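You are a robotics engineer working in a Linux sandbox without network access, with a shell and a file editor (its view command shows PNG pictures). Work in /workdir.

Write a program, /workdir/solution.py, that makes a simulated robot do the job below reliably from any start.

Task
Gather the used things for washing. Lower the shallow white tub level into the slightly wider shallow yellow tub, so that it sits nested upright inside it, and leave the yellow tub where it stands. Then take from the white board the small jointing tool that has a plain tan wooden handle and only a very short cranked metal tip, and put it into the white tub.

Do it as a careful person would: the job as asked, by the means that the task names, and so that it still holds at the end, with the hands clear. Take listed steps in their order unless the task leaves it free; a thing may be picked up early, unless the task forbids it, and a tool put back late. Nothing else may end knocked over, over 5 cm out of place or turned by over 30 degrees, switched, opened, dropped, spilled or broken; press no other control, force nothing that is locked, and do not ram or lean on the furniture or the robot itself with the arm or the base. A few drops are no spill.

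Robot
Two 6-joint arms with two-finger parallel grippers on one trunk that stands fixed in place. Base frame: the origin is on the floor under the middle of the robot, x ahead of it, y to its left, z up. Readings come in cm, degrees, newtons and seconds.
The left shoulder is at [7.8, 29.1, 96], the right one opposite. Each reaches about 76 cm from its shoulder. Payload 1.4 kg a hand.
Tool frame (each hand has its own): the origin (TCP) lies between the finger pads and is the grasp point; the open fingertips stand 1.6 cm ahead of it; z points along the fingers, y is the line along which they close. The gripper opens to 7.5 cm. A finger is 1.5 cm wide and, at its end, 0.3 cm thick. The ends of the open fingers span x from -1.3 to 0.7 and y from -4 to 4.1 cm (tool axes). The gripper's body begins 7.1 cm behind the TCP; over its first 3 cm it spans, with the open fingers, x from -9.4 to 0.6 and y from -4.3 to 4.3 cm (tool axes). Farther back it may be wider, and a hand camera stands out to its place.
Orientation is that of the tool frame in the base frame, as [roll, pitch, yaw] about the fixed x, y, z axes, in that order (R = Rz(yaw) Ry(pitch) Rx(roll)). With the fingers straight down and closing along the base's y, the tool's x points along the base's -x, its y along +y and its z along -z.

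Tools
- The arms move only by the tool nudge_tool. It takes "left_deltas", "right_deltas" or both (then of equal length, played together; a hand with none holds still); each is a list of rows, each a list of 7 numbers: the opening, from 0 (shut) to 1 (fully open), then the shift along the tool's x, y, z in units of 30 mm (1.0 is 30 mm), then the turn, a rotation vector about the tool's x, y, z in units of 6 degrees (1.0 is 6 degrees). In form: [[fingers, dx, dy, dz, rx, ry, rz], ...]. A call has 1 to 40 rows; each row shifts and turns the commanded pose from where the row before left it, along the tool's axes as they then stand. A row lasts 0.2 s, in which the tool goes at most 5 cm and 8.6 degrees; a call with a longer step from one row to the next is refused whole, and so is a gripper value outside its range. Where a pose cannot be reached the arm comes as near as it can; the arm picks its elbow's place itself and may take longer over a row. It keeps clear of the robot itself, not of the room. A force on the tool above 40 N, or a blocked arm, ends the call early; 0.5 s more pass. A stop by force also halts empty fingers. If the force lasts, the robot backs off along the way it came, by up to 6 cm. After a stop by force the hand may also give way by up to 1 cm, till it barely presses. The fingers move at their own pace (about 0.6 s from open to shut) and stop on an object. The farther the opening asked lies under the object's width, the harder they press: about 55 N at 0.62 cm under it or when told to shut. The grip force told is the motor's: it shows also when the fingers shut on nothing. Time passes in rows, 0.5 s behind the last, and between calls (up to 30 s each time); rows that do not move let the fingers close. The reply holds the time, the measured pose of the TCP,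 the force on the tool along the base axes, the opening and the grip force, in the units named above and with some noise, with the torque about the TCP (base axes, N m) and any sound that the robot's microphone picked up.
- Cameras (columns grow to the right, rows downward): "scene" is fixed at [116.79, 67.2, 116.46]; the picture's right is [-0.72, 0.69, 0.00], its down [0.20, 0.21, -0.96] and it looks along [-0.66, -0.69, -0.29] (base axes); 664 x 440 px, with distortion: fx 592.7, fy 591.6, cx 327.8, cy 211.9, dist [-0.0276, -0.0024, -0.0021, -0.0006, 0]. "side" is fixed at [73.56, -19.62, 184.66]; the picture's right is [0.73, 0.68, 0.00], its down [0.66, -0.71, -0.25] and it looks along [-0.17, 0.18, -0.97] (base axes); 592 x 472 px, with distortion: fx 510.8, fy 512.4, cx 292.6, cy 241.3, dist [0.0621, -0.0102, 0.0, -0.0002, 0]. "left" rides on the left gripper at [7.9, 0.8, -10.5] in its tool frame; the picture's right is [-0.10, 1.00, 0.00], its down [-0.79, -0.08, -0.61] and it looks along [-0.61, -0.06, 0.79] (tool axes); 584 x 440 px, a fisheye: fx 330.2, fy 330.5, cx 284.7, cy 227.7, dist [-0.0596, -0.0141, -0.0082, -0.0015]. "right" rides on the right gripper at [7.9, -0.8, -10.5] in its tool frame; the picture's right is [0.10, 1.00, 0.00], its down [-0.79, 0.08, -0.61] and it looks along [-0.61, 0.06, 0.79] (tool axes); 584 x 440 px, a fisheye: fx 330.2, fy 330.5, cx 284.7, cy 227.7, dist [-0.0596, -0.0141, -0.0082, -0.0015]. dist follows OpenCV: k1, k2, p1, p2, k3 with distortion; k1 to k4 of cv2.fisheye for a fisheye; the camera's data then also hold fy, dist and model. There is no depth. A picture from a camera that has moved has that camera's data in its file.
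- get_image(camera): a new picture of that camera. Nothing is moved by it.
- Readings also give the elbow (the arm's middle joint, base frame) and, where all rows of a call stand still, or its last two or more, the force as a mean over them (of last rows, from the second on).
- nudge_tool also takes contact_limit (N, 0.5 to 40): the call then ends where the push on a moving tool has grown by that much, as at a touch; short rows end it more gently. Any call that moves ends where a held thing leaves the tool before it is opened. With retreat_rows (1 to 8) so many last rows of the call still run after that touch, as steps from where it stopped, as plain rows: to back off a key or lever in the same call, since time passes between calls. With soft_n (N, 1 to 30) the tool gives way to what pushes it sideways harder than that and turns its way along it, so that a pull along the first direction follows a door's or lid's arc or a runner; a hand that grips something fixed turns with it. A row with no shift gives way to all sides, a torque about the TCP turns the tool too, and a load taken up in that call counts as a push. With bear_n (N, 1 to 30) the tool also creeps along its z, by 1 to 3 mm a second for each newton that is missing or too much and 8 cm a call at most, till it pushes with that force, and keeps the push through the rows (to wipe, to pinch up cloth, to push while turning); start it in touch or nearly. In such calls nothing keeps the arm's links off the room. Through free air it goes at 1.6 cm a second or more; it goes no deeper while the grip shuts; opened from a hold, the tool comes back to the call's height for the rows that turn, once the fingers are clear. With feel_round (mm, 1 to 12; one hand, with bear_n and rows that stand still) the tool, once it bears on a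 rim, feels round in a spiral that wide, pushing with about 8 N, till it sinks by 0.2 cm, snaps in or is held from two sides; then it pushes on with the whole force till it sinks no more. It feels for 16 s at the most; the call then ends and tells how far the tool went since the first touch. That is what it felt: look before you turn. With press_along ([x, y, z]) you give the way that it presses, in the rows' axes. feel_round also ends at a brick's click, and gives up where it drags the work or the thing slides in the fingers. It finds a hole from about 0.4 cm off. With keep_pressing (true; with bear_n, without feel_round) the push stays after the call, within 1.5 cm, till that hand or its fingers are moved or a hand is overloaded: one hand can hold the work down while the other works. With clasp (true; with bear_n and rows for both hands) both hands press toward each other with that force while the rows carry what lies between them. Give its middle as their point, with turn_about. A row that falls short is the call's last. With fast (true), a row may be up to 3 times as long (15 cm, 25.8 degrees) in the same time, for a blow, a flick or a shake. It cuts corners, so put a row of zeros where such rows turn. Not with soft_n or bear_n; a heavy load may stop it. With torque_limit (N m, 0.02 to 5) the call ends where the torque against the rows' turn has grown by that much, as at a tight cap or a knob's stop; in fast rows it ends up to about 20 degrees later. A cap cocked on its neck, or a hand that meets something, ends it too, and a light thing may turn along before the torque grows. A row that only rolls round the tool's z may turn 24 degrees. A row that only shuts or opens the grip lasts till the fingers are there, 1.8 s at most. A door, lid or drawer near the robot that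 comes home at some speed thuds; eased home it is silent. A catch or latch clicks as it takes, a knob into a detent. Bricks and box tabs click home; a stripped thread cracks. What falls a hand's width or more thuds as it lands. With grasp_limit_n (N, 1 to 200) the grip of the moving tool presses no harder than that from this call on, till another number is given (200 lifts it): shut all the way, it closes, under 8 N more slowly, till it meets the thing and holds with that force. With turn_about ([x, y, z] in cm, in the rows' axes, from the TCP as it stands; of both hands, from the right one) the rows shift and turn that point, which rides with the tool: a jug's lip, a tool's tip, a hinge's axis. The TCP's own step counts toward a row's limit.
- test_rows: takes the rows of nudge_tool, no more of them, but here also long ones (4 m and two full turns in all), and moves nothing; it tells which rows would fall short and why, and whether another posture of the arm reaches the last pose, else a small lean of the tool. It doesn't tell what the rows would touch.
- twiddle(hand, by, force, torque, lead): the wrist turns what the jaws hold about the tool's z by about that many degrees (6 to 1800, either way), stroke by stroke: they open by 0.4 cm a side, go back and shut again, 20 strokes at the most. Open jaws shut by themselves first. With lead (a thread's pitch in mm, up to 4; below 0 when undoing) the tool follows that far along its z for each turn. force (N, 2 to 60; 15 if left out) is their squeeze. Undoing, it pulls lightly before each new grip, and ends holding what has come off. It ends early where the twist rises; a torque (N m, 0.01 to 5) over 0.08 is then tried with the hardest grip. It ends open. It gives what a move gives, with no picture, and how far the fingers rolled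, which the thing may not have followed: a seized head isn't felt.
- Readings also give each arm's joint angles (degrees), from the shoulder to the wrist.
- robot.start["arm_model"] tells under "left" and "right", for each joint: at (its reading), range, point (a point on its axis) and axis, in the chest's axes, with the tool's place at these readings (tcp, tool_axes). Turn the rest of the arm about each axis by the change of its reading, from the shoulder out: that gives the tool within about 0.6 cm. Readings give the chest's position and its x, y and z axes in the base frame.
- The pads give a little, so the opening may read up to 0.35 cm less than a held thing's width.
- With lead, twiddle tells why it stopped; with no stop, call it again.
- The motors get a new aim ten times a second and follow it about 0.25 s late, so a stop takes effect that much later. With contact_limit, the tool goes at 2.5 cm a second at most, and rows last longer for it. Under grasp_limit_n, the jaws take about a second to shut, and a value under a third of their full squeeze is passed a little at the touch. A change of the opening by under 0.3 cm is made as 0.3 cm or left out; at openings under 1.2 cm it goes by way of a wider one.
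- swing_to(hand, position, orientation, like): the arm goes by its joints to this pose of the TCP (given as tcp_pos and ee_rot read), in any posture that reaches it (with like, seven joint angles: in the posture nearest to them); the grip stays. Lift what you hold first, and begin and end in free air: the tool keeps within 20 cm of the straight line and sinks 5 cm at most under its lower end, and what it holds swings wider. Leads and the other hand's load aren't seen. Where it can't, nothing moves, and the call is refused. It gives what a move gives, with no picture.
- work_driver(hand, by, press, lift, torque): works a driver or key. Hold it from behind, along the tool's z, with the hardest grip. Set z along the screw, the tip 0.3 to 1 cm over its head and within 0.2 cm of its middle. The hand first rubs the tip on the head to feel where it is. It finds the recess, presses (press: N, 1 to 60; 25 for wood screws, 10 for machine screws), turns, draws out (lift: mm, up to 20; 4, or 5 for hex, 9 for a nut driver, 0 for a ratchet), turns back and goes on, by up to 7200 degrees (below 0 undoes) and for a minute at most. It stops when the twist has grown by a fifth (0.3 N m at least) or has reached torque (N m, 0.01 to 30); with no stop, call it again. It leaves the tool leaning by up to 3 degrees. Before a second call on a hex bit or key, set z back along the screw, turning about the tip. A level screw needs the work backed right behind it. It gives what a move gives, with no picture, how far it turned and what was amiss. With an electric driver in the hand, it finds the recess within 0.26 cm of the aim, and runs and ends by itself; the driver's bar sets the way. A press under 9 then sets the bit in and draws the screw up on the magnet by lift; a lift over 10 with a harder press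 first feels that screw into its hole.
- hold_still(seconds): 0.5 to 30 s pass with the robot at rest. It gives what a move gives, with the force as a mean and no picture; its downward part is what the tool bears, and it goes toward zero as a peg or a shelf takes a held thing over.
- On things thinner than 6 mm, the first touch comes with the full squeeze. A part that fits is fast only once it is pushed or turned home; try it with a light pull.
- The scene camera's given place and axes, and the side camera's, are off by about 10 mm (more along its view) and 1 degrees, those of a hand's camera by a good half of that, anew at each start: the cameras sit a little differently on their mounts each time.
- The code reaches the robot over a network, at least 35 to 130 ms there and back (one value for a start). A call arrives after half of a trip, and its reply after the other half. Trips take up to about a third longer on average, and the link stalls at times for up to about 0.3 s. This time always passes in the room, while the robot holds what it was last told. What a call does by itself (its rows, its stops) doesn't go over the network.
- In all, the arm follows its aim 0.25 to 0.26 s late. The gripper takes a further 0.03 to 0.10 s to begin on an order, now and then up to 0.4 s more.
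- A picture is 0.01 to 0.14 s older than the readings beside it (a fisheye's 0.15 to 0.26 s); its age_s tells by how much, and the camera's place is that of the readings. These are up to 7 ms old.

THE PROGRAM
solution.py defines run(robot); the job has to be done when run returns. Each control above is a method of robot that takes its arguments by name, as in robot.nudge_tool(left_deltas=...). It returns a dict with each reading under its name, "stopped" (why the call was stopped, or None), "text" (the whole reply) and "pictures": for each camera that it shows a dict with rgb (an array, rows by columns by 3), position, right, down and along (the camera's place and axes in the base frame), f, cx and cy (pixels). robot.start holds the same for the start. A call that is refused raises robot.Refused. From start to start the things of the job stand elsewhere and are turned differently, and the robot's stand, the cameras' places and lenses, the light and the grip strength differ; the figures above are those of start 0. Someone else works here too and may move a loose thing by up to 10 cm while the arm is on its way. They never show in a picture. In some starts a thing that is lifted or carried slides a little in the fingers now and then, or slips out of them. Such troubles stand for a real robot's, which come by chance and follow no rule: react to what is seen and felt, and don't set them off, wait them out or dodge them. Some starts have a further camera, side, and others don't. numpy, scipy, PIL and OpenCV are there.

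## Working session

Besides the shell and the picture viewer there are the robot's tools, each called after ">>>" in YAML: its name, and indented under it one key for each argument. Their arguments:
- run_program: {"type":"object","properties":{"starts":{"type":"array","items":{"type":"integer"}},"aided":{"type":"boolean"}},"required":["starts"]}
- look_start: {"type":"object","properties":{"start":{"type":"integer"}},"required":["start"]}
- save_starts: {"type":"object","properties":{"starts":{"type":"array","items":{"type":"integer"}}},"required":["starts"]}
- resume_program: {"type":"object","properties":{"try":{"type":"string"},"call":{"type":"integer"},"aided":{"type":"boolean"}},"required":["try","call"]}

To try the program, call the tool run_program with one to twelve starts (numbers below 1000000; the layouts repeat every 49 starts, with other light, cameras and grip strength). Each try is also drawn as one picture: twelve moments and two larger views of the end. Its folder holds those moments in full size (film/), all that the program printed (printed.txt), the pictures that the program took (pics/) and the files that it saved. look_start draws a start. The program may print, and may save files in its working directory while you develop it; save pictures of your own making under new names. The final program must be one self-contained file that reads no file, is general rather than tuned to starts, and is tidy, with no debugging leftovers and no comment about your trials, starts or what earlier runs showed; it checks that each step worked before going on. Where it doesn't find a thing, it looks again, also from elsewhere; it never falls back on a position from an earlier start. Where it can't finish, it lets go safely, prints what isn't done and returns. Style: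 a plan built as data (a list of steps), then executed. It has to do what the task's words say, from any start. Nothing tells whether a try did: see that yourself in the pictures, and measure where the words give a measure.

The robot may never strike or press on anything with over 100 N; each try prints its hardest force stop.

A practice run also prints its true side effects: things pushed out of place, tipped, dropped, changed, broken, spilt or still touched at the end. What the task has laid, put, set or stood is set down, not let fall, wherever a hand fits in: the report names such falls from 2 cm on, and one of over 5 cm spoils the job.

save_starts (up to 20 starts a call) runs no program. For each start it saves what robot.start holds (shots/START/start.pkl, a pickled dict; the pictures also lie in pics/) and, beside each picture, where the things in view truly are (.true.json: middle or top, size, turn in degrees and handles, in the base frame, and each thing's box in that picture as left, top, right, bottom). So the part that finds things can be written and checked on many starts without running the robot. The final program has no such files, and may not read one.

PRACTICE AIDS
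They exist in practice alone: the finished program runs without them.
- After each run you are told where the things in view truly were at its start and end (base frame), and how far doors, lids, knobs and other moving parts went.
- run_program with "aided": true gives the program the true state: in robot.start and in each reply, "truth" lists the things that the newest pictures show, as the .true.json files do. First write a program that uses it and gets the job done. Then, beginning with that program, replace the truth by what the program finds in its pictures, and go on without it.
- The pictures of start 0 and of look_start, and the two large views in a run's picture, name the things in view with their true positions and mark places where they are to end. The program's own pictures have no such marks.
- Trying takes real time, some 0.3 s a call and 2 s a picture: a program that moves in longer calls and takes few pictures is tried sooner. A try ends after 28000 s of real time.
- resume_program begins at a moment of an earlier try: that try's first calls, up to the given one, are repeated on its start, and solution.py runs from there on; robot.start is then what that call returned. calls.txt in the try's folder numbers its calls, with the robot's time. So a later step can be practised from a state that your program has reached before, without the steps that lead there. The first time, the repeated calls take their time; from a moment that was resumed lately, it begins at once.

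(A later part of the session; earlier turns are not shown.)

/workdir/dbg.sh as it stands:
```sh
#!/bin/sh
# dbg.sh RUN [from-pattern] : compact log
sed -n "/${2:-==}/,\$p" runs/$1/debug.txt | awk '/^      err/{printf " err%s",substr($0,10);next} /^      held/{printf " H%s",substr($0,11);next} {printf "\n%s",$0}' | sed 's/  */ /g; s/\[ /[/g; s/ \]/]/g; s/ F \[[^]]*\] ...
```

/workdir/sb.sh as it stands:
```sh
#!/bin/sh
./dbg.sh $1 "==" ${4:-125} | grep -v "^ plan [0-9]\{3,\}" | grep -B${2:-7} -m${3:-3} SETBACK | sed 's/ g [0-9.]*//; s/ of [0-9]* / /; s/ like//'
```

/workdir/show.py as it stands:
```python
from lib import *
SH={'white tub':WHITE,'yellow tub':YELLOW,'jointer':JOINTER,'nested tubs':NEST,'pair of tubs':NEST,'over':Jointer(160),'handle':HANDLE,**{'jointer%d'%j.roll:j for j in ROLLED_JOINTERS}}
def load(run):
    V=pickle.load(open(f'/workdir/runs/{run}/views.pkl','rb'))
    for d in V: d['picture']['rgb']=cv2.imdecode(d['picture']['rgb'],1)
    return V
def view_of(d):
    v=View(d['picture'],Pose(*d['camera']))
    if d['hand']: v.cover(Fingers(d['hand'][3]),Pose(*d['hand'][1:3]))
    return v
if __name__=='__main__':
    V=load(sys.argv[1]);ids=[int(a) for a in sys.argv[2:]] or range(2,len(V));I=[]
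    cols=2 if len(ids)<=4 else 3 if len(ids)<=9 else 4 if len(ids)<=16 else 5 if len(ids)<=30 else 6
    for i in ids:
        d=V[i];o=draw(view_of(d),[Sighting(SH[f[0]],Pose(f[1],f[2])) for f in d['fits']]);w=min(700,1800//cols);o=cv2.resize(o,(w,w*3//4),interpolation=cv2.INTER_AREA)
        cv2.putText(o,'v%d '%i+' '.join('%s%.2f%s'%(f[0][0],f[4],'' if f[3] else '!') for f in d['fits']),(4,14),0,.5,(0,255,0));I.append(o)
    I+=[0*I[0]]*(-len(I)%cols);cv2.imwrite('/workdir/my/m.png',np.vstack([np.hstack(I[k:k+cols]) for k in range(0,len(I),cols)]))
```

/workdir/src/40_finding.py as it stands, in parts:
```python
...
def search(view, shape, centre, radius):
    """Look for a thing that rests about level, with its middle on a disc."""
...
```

>>> run_program:
  starts: [513,562,611,660,522,571,620,547,596,531,580,516]

```text
start 513: the program ran to its end; ended at 164 s after 67 calls; force stops 0; side effects: none; picture: runs/032_start513/film.png
truly, at the start (base frame, cm): adhesive tub middle [48.6, 24.2, 79.4], turned 132.0 degrees; mortar tub middle [39.5, -18.9, 79.7], turned 166.0 degrees; short jointer middle [77.4, -23.3, 79.2], turned 67.0 degrees
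truly, at the end (base frame, cm): adhesive tub middle [39.0, -18.9, 80.7], turned 63.0 degrees; mortar tub middle [38.9, -18.9, 79.7], turned 165.0 degrees; short jointer middle [41.3, -19.2, 82.8], turned 36.0 degrees
truly, parts that move: safety drawer slides from 0 (shut) to 330 (open) mm: 0 at the start, 0 to 0 on the way, 0 at the end; fixings drawer slides from 0 (shut) to 330 (open) mm: 0 at the start, 0 to 0 on the way, 0 at the end
Done: the tubs are nested and the jointer lies in the white one.
cpu 56 views 25

start 562: the program ran to its end; ended at 188 s after 70 calls; force stops 0; side effects: none; picture: runs/032_start562/film.png
truly, at the start (base frame, cm): adhesive tub middle [48.6, 24.2, 79.4], turned 132.0 degrees; mortar tub middle [39.5, -18.9, 79.7], turned 166.0 degrees; short jointer middle [77.4, -23.3, 79.2], turned 67.0 degrees
truly, at the end (base frame, cm): adhesive tub middle [39.7, -18.8, 80.7], turned 100.0 degrees; mortar tub middle [39.7, -18.7, 79.7], turned 165.0 degrees; short jointer middle [42.0, -18.3, 82.7], turned 59.0 degrees
truly, parts that move: safety drawer slides from 0 (shut) to 330 (open) mm: 0 at the start, 0 to 0 on the way, 0 at the end; fixings drawer slides from 0 (shut) to 330 (open) mm: 0 at the start, 0 to 0 on the way, 0 at the end
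Done: the tubs are nested and the jointer lies in the white one.
cpu 74 views 27

start 611: the program ran to its end; ended at 267 s after 97 calls; force stops 1, the hardest at 40 N; side effects: none; picture: runs/032_start611/film.png
truly, at the start (base frame, cm): adhesive tub middle [48.6, 24.2, 79.4], turned 132.0 degrees; mortar tub middle [39.5, -18.9, 79.7], turned 166.0 degrees; short jointer middle [77.4, -23.3, 79.2], turned 67.0 degrees
truly, at the end (base frame, cm): adhesive tub middle [39.3, -18.7, 80.7], turned 104.0 degrees; mortar tub middle [39.2, -18.7, 79.7], turned 166.0 degrees; short jointer middle [41.3, -20.6, 82.8], turned 12.0 degrees
truly, parts that move: safety drawer slides from 0 (shut) to 330 (open) mm: 0 at the start, 0 to 0 on the way, 0 at the end; fixings drawer slides from 0 (shut) to 330 (open) mm: 0 at the start, 0 to 0 on the way, 0 at the end
Setback in 'pick up the jointer': stopped in row 6 (right hand): the force on the tool passed its limit at 40 N (the readings are from after the stop); the commanded pose is now the measured one
Setback in 'pick up the jointer': stopped in row 3 (right hand): the held thing left the tool; the commanded pose is now the measured one
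Done: the tubs are nested and the jointer lies in the white one.
cpu 114 views 35

start 660: the program ran to its end; ended at 524 s after 190 calls; force stops 0; side effects: none; picture: runs/032_start660/film.png
truly, at the start (base frame, cm): adhesive tub middle [48.6, 24.2, 79.4], turned 132.0 degrees; mortar tub middle [39.5, -18.9, 79.7], turned 166.0 degrees; short jointer middle [77.4, -23.3, 79.2], turned 67.0 degrees
truly, at the end (base frame, cm): adhesive tub middle [39.6, -18.7, 80.7], turned 95.0 degrees; mortar tub middle [39.7, -18.6, 79.7], turned 166.0 degrees; short jointer middle [82.9, -25.2, 79.2], turned 79.0 degrees
truly, parts that move: safety drawer slides from 0 (shut) to 330 (open) mm: 0 at the start, 0 to 0 on the way, 0 at the end; fixings drawer slides from 0 (shut) to 330 (open) mm: 0 at the start, 0 to 0 on the way, 0 at the end
Setback in 'pick up the jointer': stopped in row 4 (right hand): the held thing left the tool; the commanded pose is now the measured one
Setback in 'pick up the jointer': stopped in row 5 (right hand): the held thing left the tool; the commanded pose is now the measured one
Setback in 'pick up the jointer': stopped in row 8 (right hand): the held thing left the tool; the commanded pose is now the measured one
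Setback in 'pick up the jointer': stopped in row 4 (right hand): the held thing left the tool; the commanded pose is now the measured one
Setback in 'pick up the jointer': the jointer is out of reach
Setback in 'pick up the jointer': the fingers don't hold the jointer
Not done: put the jointer into the white tub
cpu 238 views 60

start 522: the program ran to its end; ended at 193 s after 69 calls; force stops 0; side effects: none; picture: runs/032_start522/film.png
truly, at the start (base frame, cm): adhesive tub middle [53.3, 26.2, 79.4], turned 130.0 degrees; mortar tub middle [38.8, -6.3, 79.7], turned -114.0 degrees; short jointer middle [77.4, -33.3, 79.2], turned 67.0 degrees
truly, at the end (base frame, cm): adhesive tub middle [38.8, -6.1, 80.7], turned 82.0 degrees; mortar tub middle [38.7, -6.2, 79.7], turned -115.0 degrees; short jointer middle [41.3, -5.3, 82.7], turned 68.0 degrees
truly, parts that move: safety drawer slides from 0 (shut) to 330 (open) mm: 0 at the start, 0 to 0 on the way, 0 at the end; fixings drawer slides from 0 (shut) to 330 (open) mm: 0 at the start, 0 to 0 on the way, 0 at the end
Done: the tubs are nested and the jointer lies in the white one.
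cpu 77 views 28

start 571: the program ran to its end; ended at 160 s after 62 calls; force stops 0; side effects: none; picture: runs/032_start571/film.png
truly, at the start (base frame, cm): adhesive tub middle [53.3, 26.2, 79.4], turned 130.0 degrees; mortar tub middle [38.8, -6.3, 79.7], turned -114.0 degrees; short jointer middle [77.4, -33.3, 79.2], turned 67.0 degrees
truly, at the end (base frame, cm): adhesive tub middle [38.8, -6.2, 80.7], turned 83.0 degrees; mortar tub middle [38.7, -6.3, 79.7], turned -115.0 degrees; short jointer middle [41.2, -5.4, 82.9], turned 67.0 degrees
truly, parts that move: safety drawer slides from 0 (shut) to 330 (open) mm: 0 at the start, 0 to 0 on the way, 0 at the end; fixings drawer slides from 0 (shut) to 330 (open) mm: 0 at the start, 0 to 0 on the way, 0 at the end
Done: the tubs are nested and the jointer lies in the white one.
cpu 56 views 25

start 620: the program ran to its end; ended at 173 s after 67 calls; force stops 0; side effects: none; picture: runs/032_start620/film.png
truly, at the start (base frame, cm): adhesive tub middle [53.3, 26.2, 79.4], turned 130.0 degrees; mortar tub middle [38.8, -6.3, 79.7], turned -114.0 degrees; short jointer middle [77.4, -33.3, 79.2], turned 67.0 degrees
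truly, at the end (base frame, cm): adhesive tub middle [38.9, -6.1, 80.7], turned 81.0 degrees; mortar tub middle [38.8, -6.1, 79.7], turned -116.0 degrees; short jointer middle [41.5, -5.9, 82.8], turned 55.0 degrees
truly, parts that move: safety drawer slides from 0 (shut) to 330 (open) mm: 0 at the start, 0 to 0 on the way, 0 at the end; fixings drawer slides from 0 (shut) to 330 (open) mm: 0 at the start, 0 to 0 on the way, 0 at the end
Done: the tubs are nested and the jointer lies in the white one.
cpu 63 views 26

start 547: the program ran to its end; ended at 266 s after 103 calls; force stops 0; side effects: none; picture: runs/032_start547/film.png
truly, at the start (base frame, cm): adhesive tub middle [81.7, 30.9, 79.4], turned -158.0 degrees; mortar tub middle [60.5, 22.0, 79.7], turned -123.0 degrees; short jointer middle [59.5, -28.8, 79.2], turned 22.0 degrees; pointing jointer middle [64.3, -39.1, 79.2], turned -14.0 degrees; flat jointer middle [76.3, -25.9, 79.3], turned -39.0 degrees; tongue trowel middle [76.4, -36.3, 79.9], turned 14.0 degrees; finishing trowel middle [68.6, -55.6, 80.3], turned -166.0 degrees; tan rag middle [67.2, -5.4, 76.5], its own corners [[75.3, -0.7, 76.9], [61.1, -3.8, 76.3], [62.8, -13.5, 76.7], [65.6, 0.5, 76.3]], 62% lying open
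truly, at the end (base frame, cm): adhesive tub middle [60.1, 21.5, 80.7], turned -175.0 degrees; mortar tub middle [60.2, 21.6, 79.7], turned -123.0 degrees; short jointer middle [60.4, 23.5, 82.5], turned 111.0 degrees; pointing jointer middle [64.3, -39.1, 79.2], turned -14.0 degrees
truly, parts that move: safety drawer slides from 0 (shut) to 330 (open) mm: 0 at the start, 0 to 0 on the way, 0 at the end; fixings drawer slides from 0 (shut) to 330 (open) mm: 0 at the start, 0 to 0 on the way, 0 at the end
Setback in 'pick up the jointer': stopped in row 5 (right hand): the held thing left the tool; the commanded pose is now the measured one
Done: the tubs are nested and the jointer lies in the white one.
cpu 103 views 36

start 596: the program ran to its end; ended at 262 s after 101 calls; force stops 0; side effects: none; picture: runs/032_start596/film.png
truly, at the start (base frame, cm): adhesive tub middle [81.7, 30.9, 79.4], turned -158.0 degrees; mortar tub middle [60.5, 22.0, 79.7], turned -123.0 degrees; short jointer middle [59.5, -28.8, 79.2], turned 22.0 degrees
truly, at the end (base frame, cm): adhesive tub middle [60.4, 22.3, 80.7], turned -161.0 degrees; mortar tub middle [60.4, 22.3, 79.7], turned -122.0 degrees; short jointer middle [61.3, 24.5, 82.5], turned 109.0 degrees; pointing jointer middle [64.3, -39.1, 79.2], turned -14.0 degrees
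truly, parts that move: safety drawer slides from 0 (shut) to 330 (open) mm: 0 at the start, 0 to 0 on the way, 0 at the end; fixings drawer slides from 0 (shut) to 330 (open) mm: 0 at the start, 0 to 0 on the way, 0 at the end
Setback in 'pick up the jointer': stopped in row 6 (right hand): the held thing left the tool; the commanded pose is now the measured one
Done: the tubs are nested and the jointer lies in the white one.
cpu 102 views 34

start 531: the program ran to its end; ended at 165 s after 63 calls; force stops 0; side effects: none; picture: runs/032_start531/film.png
truly, at the start (base frame, cm): adhesive tub middle [71.0, 33.8, 79.4], turned -67.0 degrees; mortar tub middle [52.8, 25.2, 79.7], turned -118.0 degrees; short jointer middle [59.5, -21.7, 79.2], turned 22.0 degrees; pointing jointer middle [64.3, -32.0, 79.2], turned -14.0 degrees; finishing trowel middle [68.6, -48.6, 80.3], turned -166.0 degrees; tongue trowel middle [76.4, -29.3, 79.9], turned 14.0 degrees; flat jointer middle [76.3, -18.8, 79.3], turned -39.0 degrees; tan rag middle [67.2, 1.6, 76.5], its own corners [[75.3, 6.4, 76.9], [61.1, 3.3, 76.3], [62.8, -6.4, 76.7], [65.6, 7.6, 76.3]], 62% lying open
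truly, at the end (base frame, cm): adhesive tub middle [52.7, 25.5, 80.7], turned -52.0 degrees; mortar tub middle [52.6, 25.4, 79.7], turned -120.0 degrees; short jointer middle [53.8, 27.6, 82.4], turned 100.0 degrees
truly, parts that move: safety drawer slides from 0 (shut) to 330 (open) mm: 0 at the start, 0 to 0 on the way, 0 at the end; fixings drawer slides from 0 (shut) to 330 (open) mm: 0 at the start, 0 to 0 on the way, 0 at the end
Done: the tubs are nested and the jointer lies in the white one.
cpu 61 views 25

start 580: the program ran to its end; ended at 177 s after 64 calls; force stops 0; side effects: none; picture: runs/032_start580/film.png
truly, at the start (base frame, cm): adhesive tub middle [71.0, 33.8, 79.4], turned -67.0 degrees; mortar tub middle [52.8, 25.2, 79.7], turned -118.0 degrees; short jointer middle [59.5, -21.7, 79.2], turned 22.0 degrees; pointing jointer middle [64.3, -32.0, 79.2], turned -14.0 degrees; finishing trowel middle [68.6, -48.6, 80.3], turned -166.0 degrees; tongue trowel middle [76.4, -29.3, 79.9], turned 14.0 degrees; flat jointer middle [76.3, -18.8, 79.3], turned -39.0 degrees; tan rag middle [67.2, 1.6, 76.5], its own corners [[75.3, 6.4, 76.9], [61.1, 3.3, 76.3], [62.8, -6.4, 76.7], [65.6, 7.6, 76.3]], 62% lying open
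truly, at the end (base frame, cm): adhesive tub middle [52.7, 25.3, 80.7], turned -105.0 degrees; mortar tub middle [52.8, 25.4, 79.7], turned -118.0 degrees; short jointer middle [54.5, 27.1, 82.8], turned 99.0 degrees
truly, parts that move: safety drawer slides from 0 (shut) to 330 (open) mm: 0 at the start, 0 to 0 on the way, 0 at the end
Done: the tubs are nested and the jointer lies in the white one.
cpu 73 views 26

start 516: the program ran to its end; ended at 167 s after 65 calls; force stops 0; side effects: none; picture: runs/032_start516/film.png
truly, at the start (base frame, cm): adhesive tub middle [45.6, 28.6, 79.4], turned -89.0 degrees; mortar tub middle [46.6, -10.6, 79.7], turned -88.0 degrees; short jointer middle [72.4, -38.3, 79.2], turned 67.0 degrees; tan rag middle [61.3, -16.4, 76.5], its own corners [[63.8, -7.2, 76.9], [55.9, -19.4, 76.3], [64.0, -25.2, 76.7], [56.0, -13.2, 76.3]], 62% lying open; safety drawer middle [48.5, -8.2, 63.4], slid to 0.0 (shut 0.0, open 33.0)
truly, at the end (base frame, cm): adhesive tub middle [46.4, -10.6, 80.7], turned -147.0 degrees; mortar tub middle [46.3, -10.7, 79.7], turned -90.0 degrees; short jointer middle [48.8, -10.9, 82.7], turned 39.0 degrees; fixings drawer middle [48.5, 39.2, 63.4], slid to 0.0 (shut 0.0, open 33.0)
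truly, parts that move: safety drawer slides from 0 (shut) to 330 (open) mm: 0 at the start, 0 to 0 on the way, 0 at the end; fixings drawer slides from 0 (shut) to 330 (open) mm: 0 at the start, 0 to 0 on the way, 0 at the end
Done: the tubs are nested and the jointer lies in the white one.
cpu 63 views 26
```

```bash
cd /workdir && ./dbg.sh 032_start660 "== pick up the jointer" 135 | grep -v "^ plan [0-9]\{3,\}" | sed 's/ of [0-9]* / /; s/ like//' | head -120
```

```text
== pick up the jointer
 plan 4.7 [6.9 32.2 -38 0.6 -0.1 63.8 31.9 20.8 0.3 0.6]
 #38 t107 r n13 [68.9 -28.8 86.7] w 7.5 g 0.1 err [0.3 0.2 -0.4] 0.0 m 6.8 52
 v16 jointer OK 0.72 sc 0.74 seen 1.00 [74.5 -23.4 77] [3 4 61] mot 0.000
 #40 t111 r n9 [71.3 -22.2 79.2] w 3.6 g 0.0 err [-0.8 0.1 -1.4] 2.2 m 3.7 52
 #41 t113 r n3 [72 -22.4 80.1] w 3.6 g 0.0 err [-0.1 -0.1 -0.5] 0.6 m 3.7 52
 #42 t114 r n1 [72 -22.2 80.7] w 3.6 g 0.0 err [-0 0 0] 0.1 m 3.7 52
 v17 jointer OK 0.70 sc 0.69 seen 1.00 [75.1 -23.3 77.3] [3 4 61] mot 0.002
 #44 t117 r n2 [72.9 -22 81.2] w 3.6 g 0.1 err [0.2 0.1 0.3] 0.7 m 3.0 51
 #45 t118 r n1 [72.4 -22.1 80.4] w 3.6 g 0.1 err [-0.3 0 -0.6] 1.0 m 3.0 51
 #46 t120 r n2 [72.5 -22.1 80.5] w 3.6 g 0.1 err [-0.2 -0 -0.5] 0.8 m 3.0 51
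 v18 jointer OK 0.69 sc 0.69 seen 1.00 [75.3 -23.4 77.4] [3 4 61] mot 0.004
 #48 t122 r n1 [73 -22.1 81.1] w 3.6 g 0.1 err [0.2 0.1 0.1] 0.4 m 2.9 50
 v19 jointer OK 0.69 sc 0.69 seen 1.00 [75.2 -23.4 77.4] [3 4 61] mot 0.005
 #50 t125 r n4 [74.7 -22.9 79] w 3.6 g 0.0 err [0.1 0.3 0.6] 0.5 m 1.4 39
 #51 t126 r n1 [74.9 -23 78.9] w 3.6 g 0.1 err [0.4 0.2 0.6] 0.7 m 1.4 39
 #52 t128 r n2 [74.9 -23.1 78.9] w 3.6 g 0.0 err [0.4 0.2 0.6] 1.1 m 1.4 39
 v20 jointer OK 0.72 sc 0.72 seen 1.00 [75.6 -23.5 77.5] [3 4 60] mot 0.017
 #54 t131 r n2 [74.8 -23.2 78.8] w 2.42 g 51.3 
 #55 t132 r n4 [73.7 -23.1 79.6] w 0.0 g 39.4 stopped in row 4 (right hand): the held thing left the tool; the commanded pose is now th
SETBACK stopped in row 4 (right hand): the held thing left the tool; the commanded pose is now the measured one
 #56 t134 r n2 [73.7 -23.2 79.7] w 1.49 g 0.0 
 #57 t137 r n10 [72.1 -23.4 85] w 1.49 g 0.1 err [0.2 0.2 0.2] 0.2 m 4.5 56
 #58 t139 r n3 [70.5 -22.2 88.1] w 1.49 g 0.0 err [0.3 0.2 0.6] 1.2 m 5.4 57
== find the jointer
 plan 1.1 [32.3 29.3 1]
 plan 4.1 [45 40.9 -0.8]
 #59 t142 r n12 [62.1 -24 91.5] w 7.47 g 0.0 err [-0.1 0.1 -0] 0.3 m 2.7 41
 v21 jointer OK 0.57 sc 0.53 seen 1.00 [76.5 -25.1 76.9] [6 4 68] mot 0.000
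 v21 jointer OK 0.57 sc 0.53 seen 1.00 [76.5 -25.1 76.9] [6 4 68] mot 0.000
 plan 1.1 [32.5 29.4 1]
 plan 3.9 [45 39.9 -0.8]
 #61 t153 r n4 [61.8 -23.1 91.3] w 7.47 g 0.0 err [-0.4 -0.3 -0.2] 0.6 m 2.7 42
 v22 jointer NO 0.41 sc 0.43 seen 1.00 [101.6 -20.5 76.9] [-7 1 165] mot 0.000
 v22 jointer150 OK 0.54 sc 0.52 seen 1.00 [74.2 -24.5 78.4] [-6 8 55] mot 0.000
== pick up the jointer
 plan 10.2 [4.9 38.5 -38 0.2 -5.9 -5.3 25 27 0.4 -0.3]
 #63 t170 r n13 [70.7 -33.2 87.2] w 7.47 g 0.0 err [0.5 0.2 0.4] 0.5 m 5.8 47
 v23 jointer OK 0.55 sc 0.59 seen 1.00 [77.1 -24.4 77.2] [6 4 67] mot 0.000
 v23 jointer OK 0.47 sc 0.46 seen 1.00 [79.7 -19.9 74.8] [1 1 64] mot 0.000
 #65 t177 r n10 [73.2 -25.2 79.7] w 3.88 g 0.0 err [-0.6 0.1 -1.1] 1.2 m 3.2 50
 #66 t178 r n3 [73.9 -25.5 80.9] w 3.88 g 0.0 err [0.2 -0.2 0.1] 0.5 m 3.2 50
 #67 t180 r n1 [73.9 -25.3 81.1] w 3.88 g 0.1 err [0.2 0.1 0.3] 0.6 m 3.2 50
 v24 jointer OK 0.70 sc 0.70 seen 0.92 [75 -23.9 77.4] [4 4 70] mot 0.000
 #69 t182 r n3 [72.4 -24.2 84.3] w 3.88 g 0.1 err [0.2 0.1 0.6] 1.2 m 4.8 54
 plan 6.3 [6.6 34.4 -38 0.9 -0.9 66.4 29.9 20.9 0.4 0.8]
 #70 t187 r n5 [69.9 -30.7 87.6] w 7.47 g 0.0 err [-0.1 0 -0] 0.6 m 5.2 44
 v25 jointer OK 0.69 sc 0.71 seen 1.00 [74.2 -23.9 77.2] [4 4 70] mot 0.000
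 #72 t191 r n9 [71.7 -23.4 80.5] w 3.56 g 0.1 err [0.1 0.1 -0.2] 0.6 m 4.6 49
 #73 t192 r n2 [71.9 -23.6 80.8] w 3.56 g 0.2 err [0.3 -0.1 -0] 0.6 m 4.6 49
 #74 t193 r n1 [71.6 -23.5 80.6] w 3.56 g 0.0 err [0.1 -0 -0.2] 0.1 m 4.6 49
 v26 jointer OK 0.67 sc 0.65 seen 1.00 [74.9 -24 77.2] [4 4 70] mot 0.000
 #76 t196 r n2 [72 -23.7 80.8] w 3.56 g 0.1 err [-0.1 -0.1 -0] 0.2 m 4.0 49
 v27 jointer OK 0.69 sc 0.68 seen 1.00 [74.9 -24.3 77.2] [4 4 69] mot 0.003
 #78 t199 r n5 [74.2 -24.5 78.9] w 3.56 g 0.1 err [0.1 0.1 0.7] 0.3 m 2.2 45
 #79 t200 r n1 [74.2 -24.5 78.9] w 3.56 g 0.0 err [0.1 0.1 0.7] 0.7 m 2.2 45
 #80 t202 r n1 [74.3 -24.5 78.8] w 3.56 g 0.1 err [0.3 0 0.6] 0.7 m 2.2 45
 v28 jointer OK 0.70 sc 0.72 seen 0.95 [75.2 -24.2 77.4] [4 4 70] mot 0.017
 #82 t204 r n2 [74.4 -24.6 78.7] w 2.39 g 51.0 
 #83 t206 r n4 [74.2 -24.4 81.5] w 0.0 g 39.6 stopped in row 5 (right hand): the held thing left the tool; the commanded pose is now th
SETBACK stopped in row 5 (right hand): the held thing left the tool; the commanded pose is now the measured one
 #84 t208 r n2 [74.2 -24.4 81.5] w 1.49 g 0.1 
 #85 t211 r n9 [72.4 -25.1 86.4] w 1.49 g 0.0 err [-0 0.3 -0.1] 0.3 m 4.6 48
 #86 t213 r n3 [70.5 -24.2 89.1] w 1.49 g 0.2 err [0.1 0 0.2] 0.5 m 6.0 49
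== find the jointer
 plan 1.2 [32.9 29.5 1.1]
 plan 4.3 [45 42 -0.8]
 #87 t217 r n14 [62.5 -24.3 91.4] w 7.47 g 0.1 err [-0.1 0.3 -0] 0.7 m 2.7 42
 v29 jointer OK 0.51 sc 0.48 seen 1.00 [74.8 -25.4 77.9] [4 5 67] mot 0.000
 v29 jointer OK 0.54 sc 0.52 seen 1.00 [75.8 -25.1 77.1] [6 4 67] mot 0.000
 plan 1.1 [31.8 29.2 1]
 plan 3.7 [45 39.3 -0.8]
 #89 t225 r n4 [61.7 -23 91.3] w 7.47 g 0.0 err [-0.1 -0.2 -0.2] 0.7 m 2.7 41
 v30 jointer NO 0.39 sc 0.44 seen 1.00 [88.6 -13.5 76.4] [1 2 -178] mot 0.000
 v30 jointer150 OK 0.44 sc 0.44 seen 1.00 [75.5 -25 77.3] [0 0 67] mot 0.000
== pick up the jointer
 plan 8.2 [6 38 -38 0.7 -4.3 65.9 26.6 20.8 0.4 0.7]
 #91 t241 r n13 [70 -32.3 87.2] w 7.47 g 0.0 err [-0 0.2 0.1] 0.1 m 5.8 47
 v31 jointer OK 0.59 sc 0.61 seen 1.00 [76.6 -24.6 77.1] [5 4 67] mot 0.000
 #93 t245 r n10 [73.1 -24.6 79.8] w 3.78 g 0.1 err [-0.6 -0.1 -0.9] 1.5 m 3.1 50
 #94 t247 r n2 [74.2 -24.6 81.3] w 3.78 g 0.1 err [0.5 -0 0.6] 0.9 m 3.1 50
 #95 t248 r n1 [74.2 -24.6 81.3] w 3.78 g 0.1 err [0.4 -0 0.6] 0.9 m 3.1 50
 v32 jointer OK 0.64 sc 0.64 seen 1.00 [77.3 -24.4 77.3] [5 4 67] mot 0.000
 #97 t251 r n6 [76.4 -25.5 78.9] w 3.75 g 0.1 err [0.4 -0.2 0.6] 0.8 m 1.0 34
 #98 t252 r n1 [76.2 -25.3 78.8] w 3.75 g 0.1 err [0.3 -0 0.5] 1.7 m 1.0 34
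 #99 t254 r n2 [76 -25.3 78.8] w 3.75 g 0.1 err [0.1 -0 0.5] 0.6 m 1.0 34
 v33 jointer OK 0.53 sc 0.62 seen 1.00 [77.9 -24.5 77.4] [5 4 67] mot 0.009
 v33 jointer NO -0.06 sc 0.32 seen 0.85 [88.3 -14.2 77.1] [-4 -1 -93] mot 0.010
 #101 t258 r n1 [76.1 -25.5 78.8] w 3.75 g 0.0 err [0.1 -0.1 0.5] 0.6 m 0.9 34
 #102 t260 r n1 [76 -25.4 78.8] w 3.75 g 0.1 err [0 0 0.4] 0.5 m 0.9 34
 #103 t261 r n1 [76.1 -25.5 78.8] w 3.75 g 0.0 err [0.1 -0.1 0.4] 0.2 m 0.9 34
 v34 jointer OK 0.53 sc 0.59 seen 1.00 [77.9 -24.8 77.3] [5 4 66] mot 0.008
 v34 jointer NO 0.38 sc 0.40 seen 1.00 [82.3 -28.3 77] [-4 4 32] mot 0.000
 #105 t265 r n1 [76.2 -25.6 78.8] w 3.75 g 0.1 err [0.2 0.1 0.5] 0.3 m 0.9 33
 #106 t267 r n2 [76.1 -25.6 78.8] w 3.78 g 0.1 err [0.1 0.1 0.5] 0.5 m 0.9 33
 #107 t268 r n2 [76.1 -25.6 78.8] w 3.75 g 0.1 err [0.1 0.1 0.5] 0.3 m 0.9 33
 v35 jointer OK 0.53 sc 0.60 seen 1.00 [78 -24.8 77.3] [5 4 66] mot 0.004
 v35 jointer NO -0.06 sc 0.20 seen 0.91 [85.6 -19.2 76.9] [-8 2 -110] mot 0.004
 #109 t273 r n2 [76.1 -25.6 78.7] w 2.17 g 50.9 
 #110 t276 r n6 [75 -25.7 80.1] w 0.0 g 39.2 stopped in row 8 (right hand): the held thing left the tool; the commanded pose is now the
SETBACK stopped in row 8 (right hand): the held thing left the tool; the commanded pose is now the measured one
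 #111 t278 r n2 [75 -25.6 80.2] w 1.49 g 0.1 
 #112 t281 r n10 [73.1 -26.3 84.7] w 1.49 g 0.0 err [-0 0.1 -0.3] 0.5 m 5.0 52
 #113 t283 r n3 [71.1 -25.2 87.3] w 1.49 g 0.1 err [-0.1 0 0.1] 0.4 m 6.5 53
== find the jointer
 plan 1.4 [34.7 30.2 1.1]
 plan 5.0 [45 44.3 -0.8]
 #114 t287 r n14 [63.5 -24.9 91.6] w 7.5 g 0.0 err [-0.1 0.3 0.1] 0.5 m 2.7 44
 v36 jointer NO 0.37 sc 0.40 seen 1.00 [102.1 -20.9 76.5] [-1 0 166] mot 0.000
 v36 jointer150 OK 0.54 sc 0.51 seen 1.00 [75.2 -25.4 78] [-4 7 60] mot 0.000
 plan 1.0 [31.1 29 1]
 plan 3.6 [45 38.9 -0.8]
 #116 t298 r n4 [61.3 -23.3 90.5] w 7.5 g 0.1 err [-0.3 -0.2 -1] 1.2 m 2.7 40
 v37 jointer NO 0.43 sc 0.44 seen 1.00 [101.5 -20.7 76.9] [-6 1 165] mot 0.000
 v37 handle OK 0.34 sc 0.63 seen 1.00 [76.2 -25.5 76.1] [-0 0 69] mot 0.000
 plan 0.4 [22.8 26.9 0.8]
 plan 2.9 [44.7 34.6 -0.9]
 #118 t307 r n4 [57.8 -24.7 91.2] w 7.5 g 0.1 err [0.2 0.2 -0.4] 0.4 m 2.9 31
 v38 jointer OK 0.51 sc 0.48 seen 0.98 [76.8 -25.9 76.6] [6 2 75] mot 0.000
```

View /workdir/runs/032_start660/film.png

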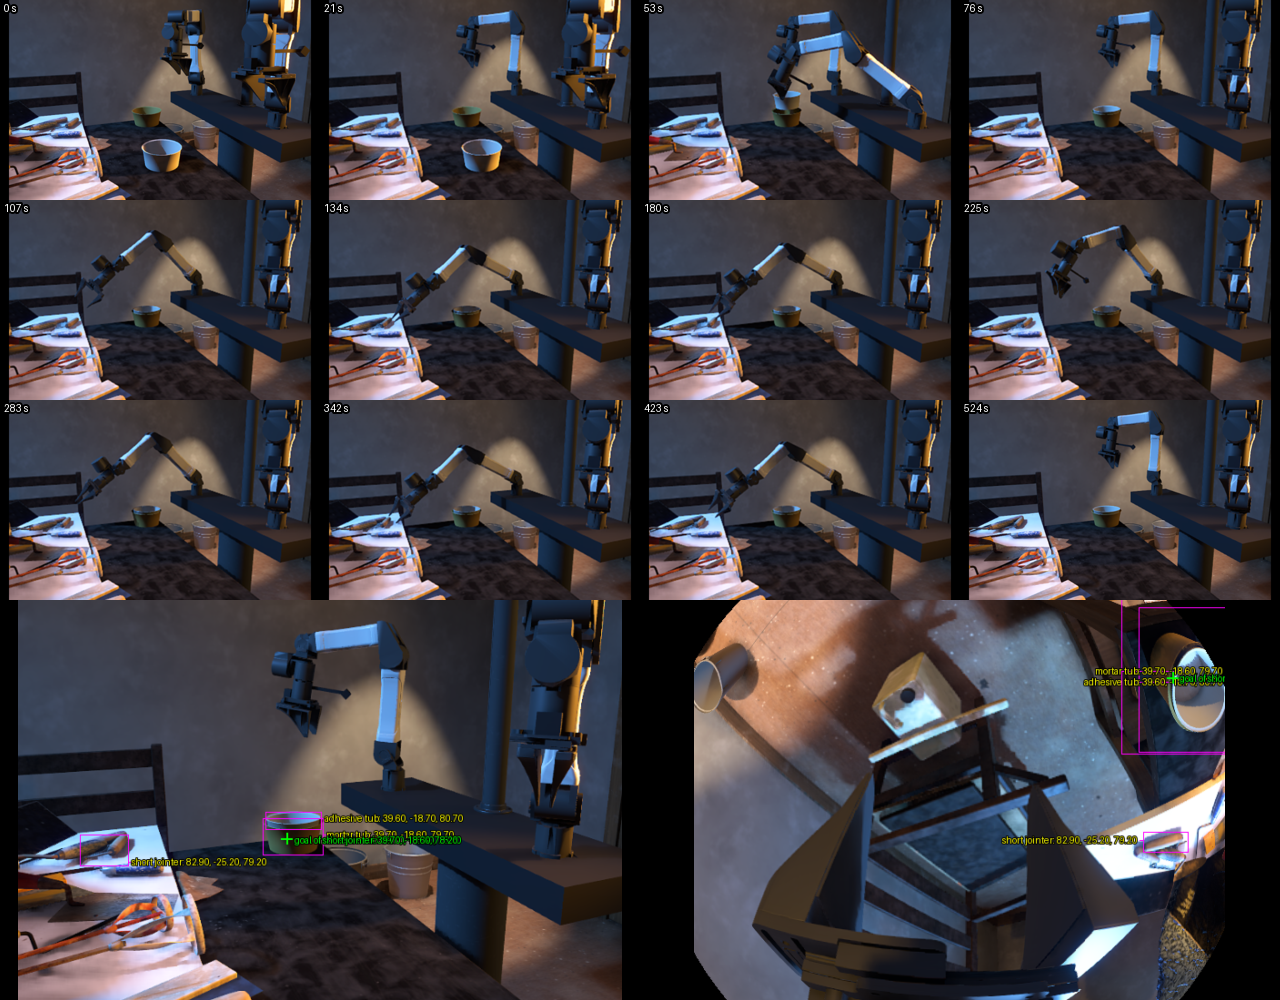

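```bash
cd /workdir && cat > g5.py <<'EOF'
import glob,re,sys
rows=[]
for d in sorted(glob.glob('runs/0[23]*_start*')):
    if int(d[5:8])<int(sys.argv[1]): continue
    try: txt=open(d+'/debug.txt').read()
    except: continue
    s=int(d.split('start')[1])
    for k,blk in enumerate(txt.split('== pick up the jointer')[1:]):
        pick=blk.split('\n==')[0]; rest=blk[len(pick):]
        plans=[(float(a),[float(x) for x in b.split()]) for a,b in re.findall(r'plan ([-\d.]+) \[([^\]]*)\]',pick) if len(b.split())==10]
        if not plans: continue
        c,p=min(plans[-2:])
        L=pick.split('\n')
        i=[n for n,l in enumerate(L) if re.search(r' g [3-9]\d\.',l)]
        if not i: continue
        w=float(re.search(r' w ([\d.]+)',L[i[0]]).group(1)); g=float(re.search(r' g ([\d.]+)',L[i[0]]).group(1))
        err=[l for l in L[:i[0]] if 'err' in l][-1]
        ez=float(re.search(r'\[([^\]]*)\]',err).group(1).split()[2]); sp=float(err.split('margins')[1].split()[0])
        lost='LIFT' if 'SETBACK' in pick else ('carry' if 'left the tool' in rest.split('== see')[0] else '')
        ws=[float(x) for x in re.findall(r' w ([\d.]+) g [3-9]\d',pick+rest.split('== see')[0])]
        rows.append((abs(p[2]),'%s L%d #%d st %.1f lean %.0f tilt %.0f skew %.0f sp %.1f ez %.1f w %.2f->%.2f g %.0f %s'%(d[5:].replace('_start','/'),s%49,k,p[0],p[1],p[2],p[4],sp,ez,w,ws[-1],g,lost)))
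rows.sort()
print(len(rows),'picks;',sum(t<20 for t,r in rows),'with tilt<20')
for t,r in rows:
    if t>=20 or r.endswith(('LIFT','carry')): print(r)
EOF
python g5.py 24
```

```text
132 picks; 84 with tilt<20
025/13 L13 #3 st 7.0 lean 18 tilt -1 skew -0 sp 7.0 ez 0.3 w 2.51->0.00 g 50 carry
025/13 L13 #1 st 6.8 lean 17 tilt 2 skew -0 sp 7.0 ez -0.1 w 2.46->0.00 g 50 LIFT
030/233 L37 #0 st 6.8 lean 28 tilt -3 skew 0 sp 4.6 ez -0.1 w 2.47->0.00 g 57 carry
029/158 L11 #0 st 5.8 lean 24 tilt 3 skew 0 sp 3.7 ez 0.1 w 2.43->0.00 g 56 LIFT
026/112 L14 #0 st 6.7 lean 20 tilt 3 skew -0 sp 4.2 ez 0.1 w 2.48->0.00 g 51 LIFT
027/122 L24 #0 st 6.5 lean 27 tilt 4 skew 0 sp 3.9 ez 0.0 w 2.46->0.00 g 58 carry
025/13 L13 #0 st 6.5 lean 18 tilt 4 skew 0 sp 7.2 ez 0.0 w 2.46->0.00 g 50 LIFT
029/155 L8 #0 st 8.6 lean 19 tilt -5 skew -1 sp 3.2 ez -0.0 w 2.45->0.00 g 57 LIFT
027/128 L30 #0 st 6.5 lean 20 tilt 6 skew 0 sp 4.8 ez 0.1 w 2.47->0.00 g 57 LIFT
027/128 L30 #1 st 6.9 lean 19 tilt 7 skew -0 sp 4.7 ez 0.2 w 2.47->0.00 g 56 LIFT
025/4 L4 #2 st 6.4 lean 20 tilt 8 skew -0 sp 7.4 ez -0.1 w 2.49->0.00 g 50 carry
028/136 L38 #0 st 7.6 lean 28 tilt 9 skew 0 sp 4.0 ez 0.1 w 2.46->0.00 g 56 carry
028/136 L38 #1 st 7.0 lean 23 tilt 9 skew -0 sp 2.9 ez 0.1 w 2.50->2.50 g 56 LIFT
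032/596 L8 #0 st 9.2 lean 20 tilt -21 skew 1 sp 4.4 ez 0.2 w 2.38->0.00 g 57 LIFT
028/139 L41 #0 st 7.4 lean 21 tilt -28 skew -0 sp 3.4 ez 0.3 w 2.45->2.45 g 55 
032/547 L8 #0 st 9.2 lean 17 tilt -29 skew 0 sp 3.4 ez 0.2 w 2.32->0.00 g 57 LIFT
030/204 L8 #1 st 9.2 lean 13 tilt -29 skew -0 sp 4.1 ez 0.1 w 2.33->2.32 g 57 
032/596 L8 #1 st 9.2 lean 16 tilt -29 skew -0 sp 3.6 ez 0.0 w 2.36->2.36 g 57 
028/144 L46 #0 st 9.0 lean 30 tilt -32 skew 0 sp 3.8 ez 0.1 w 2.34->2.34 g 60 
024/32 L32 #1 st 8.0 lean 26 tilt -32 skew -0 sp 3.8 ez -0.1 w 2.44->0.00 g 51 
030/204 L8 #0 st 9.2 lean 14 tilt -32 skew 3 sp 3.1 ez 0.2 w 2.35->0.00 g 57 LIFT
030/222 L26 #0 st 8.3 lean 28 tilt -32 skew -0 sp 3.7 ez 0.2 w 2.39->2.39 g 50 
025/46 L46 #0 st 7.7 lean 24 tilt -32 skew -0 sp 3.6 ez 0.2 w 2.45->0.00 g 60 
031/291 L46 #0 st 7.7 lean 24 tilt -33 skew 0 sp 3.6 ez 0.1 w 2.44->2.48 g 60 
029/155 L8 #1 st 9.2 lean 19 tilt -33 skew 8 sp 2.8 ez 0.3 w 2.31->2.30 g 57 
030/242 L46 #0 st 8.8 lean 26 tilt -33 skew 0 sp 3.5 ez 0.3 w 2.35->2.35 g 59 
031/271 L26 #0 st 8.5 lean 27 tilt -34 skew 0 sp 4.2 ez 0.4 w 2.38->2.38 g 51 
032/547 L8 #1 st 9.2 lean 21 tilt -34 skew 1 sp 3.8 ez 0.2 w 2.35->2.32 g 57 
031/320 L26 #0 st 8.2 lean 26 tilt -34 skew 0 sp 4.4 ez 0.4 w 2.40->2.38 g 51 
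032/516 L26 #0 st 8.6 lean 27 tilt -35 skew -0 sp 4.7 ez 0.2 w 2.38->2.38 g 51 
031/366 L23 #1 st 5.1 lean 38 tilt -38 skew -0 sp 1.9 ez 0.5 w 2.30->2.30 g 51 
030/219 L23 #0 st 6.0 lean 36 tilt -38 skew -0 sp 2.4 ez 0.4 w 2.38->2.38 g 51 
024/23 L23 #0 st 4.1 lean 36 tilt -38 skew 0 sp 0.1 ez 0.4 w 0.00->0.00 g 39 LIFT
024/32 L32 #0 st 6.9 lean 36 tilt -38 skew -0 sp 2.6 ez 0.3 w 2.44->0.00 g 51 carry
025/23 L23 #0 st 6.9 lean 34 tilt -38 skew 0 sp 1.9 ez 0.5 w 2.38->0.00 g 51 LIFT
025/23 L23 #1 st 4.1 lean 36 tilt -38 skew -0 sp 1.4 ez 0.5 w 2.26->0.00 g 51 
025/23 L23 #2 st 5.7 lean 34 tilt -38 skew 0 sp 1.1 ez 0.4 w 2.36->0.00 g 51 
025/4 L4 #3 st 9.2 lean 20 tilt 38 skew 0 sp 6.4 ez 0.3 w 2.35->2.32 g 51 
027/121 L23 #0 st 7.2 lean 36 tilt -38 skew 0 sp 2.0 ez 0.5 w 2.42->2.41 g 52 
027/124 L26 #0 st 8.4 lean 27 tilt -38 skew 0 sp 2.9 ez 0.1 w 2.40->2.40 g 51 
027/130 L32 #0 st 5.7 lean 35 tilt -38 skew -0 sp 3.0 ez 0.1 w 2.34->2.34 g 51 
028/179 L32 #0 st 5.9 lean 36 tilt -38 skew -0 sp 2.9 ez 0.1 w 2.39->2.36 g 51 
030/228 L32 #0 st 5.7 lean 35 tilt -38 skew -1 sp 3.0 ez 0.2 w 2.36->2.36 g 52 
031/268 L23 #2 st 4.8 lean 38 tilt -38 skew -0 sp 1.4 ez 0.4 w 2.32->2.31 g 50 
031/277 L32 #0 st 7.4 lean 36 tilt -38 skew -3 sp 2.5 ez 0.1 w 2.50->2.46 g 51 
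031/317 L23 #0 st 7.1 lean 31 tilt -38 skew 0 sp 0.6 ez 0.4 w 2.44->2.38 g 51 
031/326 L32 #0 st 7.3 lean 34 tilt -38 skew -1 sp 2.3 ez 0.3 w 2.45->2.45 g 51 
031/375 L32 #0 st 6.8 lean 33 tilt -38 skew -1 sp 2.3 ez 0.0 w 2.43->2.43 g 50 
031/424 L32 #0 st 6.7 lean 34 tilt -38 skew -0 sp 2.4 ez 0.1 w 2.42->2.42 g 51 
032/513 L23 #0 st 7.5 lean 35 tilt -38 skew 0 sp 1.6 ez 0.4 w 2.42->2.40 g 51 
032/522 L32 #0 st 6.9 lean 41 tilt -38 skew -13 sp 3.6 ez 0.3 w 2.45->2.42 g 51 
032/562 L23 #0 st 3.5 lean 40 tilt -38 skew -4 sp 1.1 ez 0.6 w 2.23->2.20 g 51 
032/571 L32 #0 st 6.4 lean 38 tilt -38 skew -6 sp 3.2 ez 0.1 w 2.42->2.42 g 51 
032/611 L23 #1 st 6.9 lean 35 tilt -38 skew -0 sp 2.0 ez 0.6 w 2.14->0.00 g 52 LIFT
032/611 L23 #2 st 3.7 lean 40 tilt -38 skew -2 sp 2.2 ez 0.6 w 2.21->2.21 g 52 
032/620 L32 #0 st 6.5 lean 40 tilt -38 skew -14 sp 3.8 ez 0.3 w 2.21->2.13 g 51 
032/660 L23 #0 st 6.9 lean 32 tilt -38 skew -0 sp 1.4 ez 0.6 w 2.42->0.00 g 51 LIFT
032/660 L23 #1 st 6.6 lean 34 tilt -38 skew -1 sp 2.2 ez 0.6 w 2.39->0.00 g 51 LIFT
032/660 L23 #2 st 6.0 lean 38 tilt -38 skew -4 sp 0.9 ez 0.5 w 2.17->0.00 g 51 LIFT
032/660 L23 #3 st 3.4 lean 40 tilt -38 skew -17 sp 1.5 ez 0.8 w 2.05->0.00 g 51 LIFT
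032/660 L23 #5 st 3.0 lean 44 tilt -38 skew -20 sp 0.3 ez 0.7 w 0.00->0.00 g 39 LIFT
```

```bash
cd /workdir && cat mm.py; python mm.py 032/660:16,19,20,28 032/513:17,18,19 ; ./dbg.sh 032_start513 "== pick up the jointer" 135 | head -24;  ./dbg.sh 032_start547 "== pick up the jointer" 135 | head -20
```

```text
from show import *
# mm.py run:id,id run:id ...
I=[]
for a in sys.argv[1:]:
    run,ids=a.split(':');run=glob.glob('runs/%s_start%s'%tuple(run.split('/')))[0][5:];V=load(run)
    for i in map(int,ids.split(',')):
        d=V[i];o=draw(view_of(d),[Sighting(SH[f[0]],Pose(f[1],f[2])) for f in d['fits']]);I.append((o,'%s v%d '%(run[9:],i%len(V))+' '.join('%s%.2f%s'%(f[0][0],f[4],'' if f[3] else '!') for f in d['fits'])))
cols=min(len(I),3) if len(I)<=6 else 4 if len(I)<=16 else 5;w=min(520,1640//cols)
J=[]
for o,t in I: o=cv2.resize(o,(w,w*3//4),interpolation=cv2.INTER_AREA);cv2.putText(o,t,(4,w*3//4-6),0,.5,(0,255,0));J.append(o)
J+=[0*J[0]]*(-len(J)%cols);cv2.imwrite('my/m.png',np.vstack([np.hstack(J[k:k+cols]) for k in range(0,len(J),cols)]))

== pick up the jointer
 plan 4.9 [7.5 35 -38 0.9 0 11.3 29.9 17.4 0.3 0.6]
 plan 4913.4 [9.2 58 -38 -0.4 40 106.5 31.8 7.4 0.5 1.3]
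 #36 t102 r n13 [69.2 -28.6 86.7] w 7.49 g 0.1 err [0 0.3 -0.4] 0.5 m 6.7 51
 v16 jointer OK of 3 like 0.67 sc 0.70 seen 1.00 [74.5 -23.2 77.1] [3 3 61] mot 0.000
 #38 t106 r n9 [72 -21.6 79.8] w 3.6 g 0.0 err [-0.2 0.1 -0.8] 1.5 m 3.9 53
 #39 t107 r n2 [72.4 -21.7 80.2] w 3.6 g 0.1 err [0.1 -0 -0.4] 0.5 m 3.9 53
 #40 t109 r n1 [72.4 -21.6 80.5] w 3.6 g 0.0 err [0.1 0 -0.1] 0.3 m 3.9 53
 v17 jointer OK of 3 like 0.73 sc 0.70 seen 1.00 [75.2 -23.2 77.3] [3 4 61] mot 0.006
 #42 t111 r n2 [72.9 -21.7 81.2] w 3.6 g 0.0 err [-0.1 -0 0.4] 0.2 m 3.2 51
 #43 t112 r n1 [72.8 -21.6 80.3] w 3.6 g 0.0 err [-0.2 0 -0.5] 0.6 m 3.2 51
 #44 t114 r n2 [73.1 -21.6 80.8] w 3.6 g 0.0 err [0.1 0.1 -0] 0.1 m 3.2 51
 v18 jointer OK of 3 like 0.71 sc 0.69 seen 1.00 [75.2 -23.3 77.4] [3 4 61] mot 0.000
 #46 t117 r n5 [74.8 -22.4 78.9] w 3.6 g 0.0 err [0.1 0.3 0.5] 0.3 m 1.6 41
 #47 t118 r n1 [74.9 -22.8 78.9] w 3.6 g 0.0 err [0.2 -0.1 0.5] 0.6 m 1.6 41
 #48 t119 r n1 [75 -22.6 78.8] w 3.6 g 0.0 err [0.3 0 0.4] 0.6 m 1.6 41
 v19 jointer OK of 3 like 0.72 sc 0.73 seen 0.98 [75.6 -23.3 77.4] [3 4 61] mot 0.018
 #50 t122 r n2 [75 -22.7 78.7] w 2.42 g 50.8 
 #51 t124 r n5 [74 -22.9 80.3] w 2.4 g 51.4 err [-1 -0.2 -2.4] 3.0 m 3.3 51
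 v20 jointer OK of 3 like 0.61 sc 0.71 seen 0.85 [74.9 -23.6 79] [2 0 61] mot 0.039 H [1.2 -0.1 1.2] [16 -136 54]
== lay it into the white tub
 plan 2.4 [29.7 30 17.6 0.4 0.8]
 #53 t132 r n27 [33.7 -18.2 92.8] w 2.4 g 51.0 err [0.4 0.1 -0.3] 1.3 m 36.3 16

== pick up the jointer
 plan 3.5 [9.2 17.1 -28.6 0.5 0.1 102.9 47.5 -12.3 0.2 2.4]
 plan 58.9 [3 58 -38 0.3 -32.2 -26.9 25 -16.9 1.3 3.3]
 #54 t133 r n8 [53 -25.6 89] w 7.5 g 0.1 err [-0.1 -0.1 -1.2] 1.3 m 7.1 41
 v21 jointer OK of 3 like 0.65 sc 0.65 seen 1.00 [57.3 -27 79.4] [-1 2 15] mot 0.003
 #56 t137 r n8 [59 -24.3 82.9] w 3.61 g 0.0 err [-0.2 -0 -0.2] 0.3 m 3.1 41
 #57 t138 r n1 [59.3 -24.1 83.2] w 3.61 g 0.1 err [0.1 0.1 0.1] 0.2 m 3.1 41
 v22 jointer OK of 3 like 0.57 sc 0.68 seen 0.83 [57.5 -26.8 79.4] [-2 2 15] mot 0.001
 v22 jointer OK of 8 like 0.55 sc 0.67 seen 0.81 [57.2 -26.8 79.5] [-0 -0 16] mot 0.002
 #59 t145 r n4 [59.9 -25.7 80.5] w 3.59 g 0.2 err [0.2 -0.1 0.2] 0.7 m 3.4 46
 #60 t146 r n1 [59.9 -25.7 80.5] w 3.61 g 0.0 err [0.2 -0 0.2] 0.4 m 3.4 46
 #61 t147 r n1 [59.9 -25.6 80.5] w 3.59 g 0.0 err [0.2 -0 0.2] 0.5 m 3.4 46
 v23 jointer OK of 3 like 0.62 sc 0.69 seen 0.75 [57.5 -26.9 79.4] [-2 1 15] mot 0.010
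 #63 t150 r n2 [59.9 -25.6 80.5] w 2.32 g 56.9 
 #64 t152 r n3 [59.8 -25.4 83.9] w 0.0 g 43.9 stopped in row 5 (right hand): the held thing left the tool; the commanded pose is now th
SETBACK stopped in row 5 (right hand): the held thing left the tool; the commanded pose is now the measured one
 #65 t154 r n2 [59.9 -25.5 83.8] w 1.5 g 0.0 
 #66 t156 r n7 [58.7 -24.8 89.4] w 1.5 g 0.0 err [-0.1 -0.2 0] 0.4 m 2.6 34
== find the jointer
```

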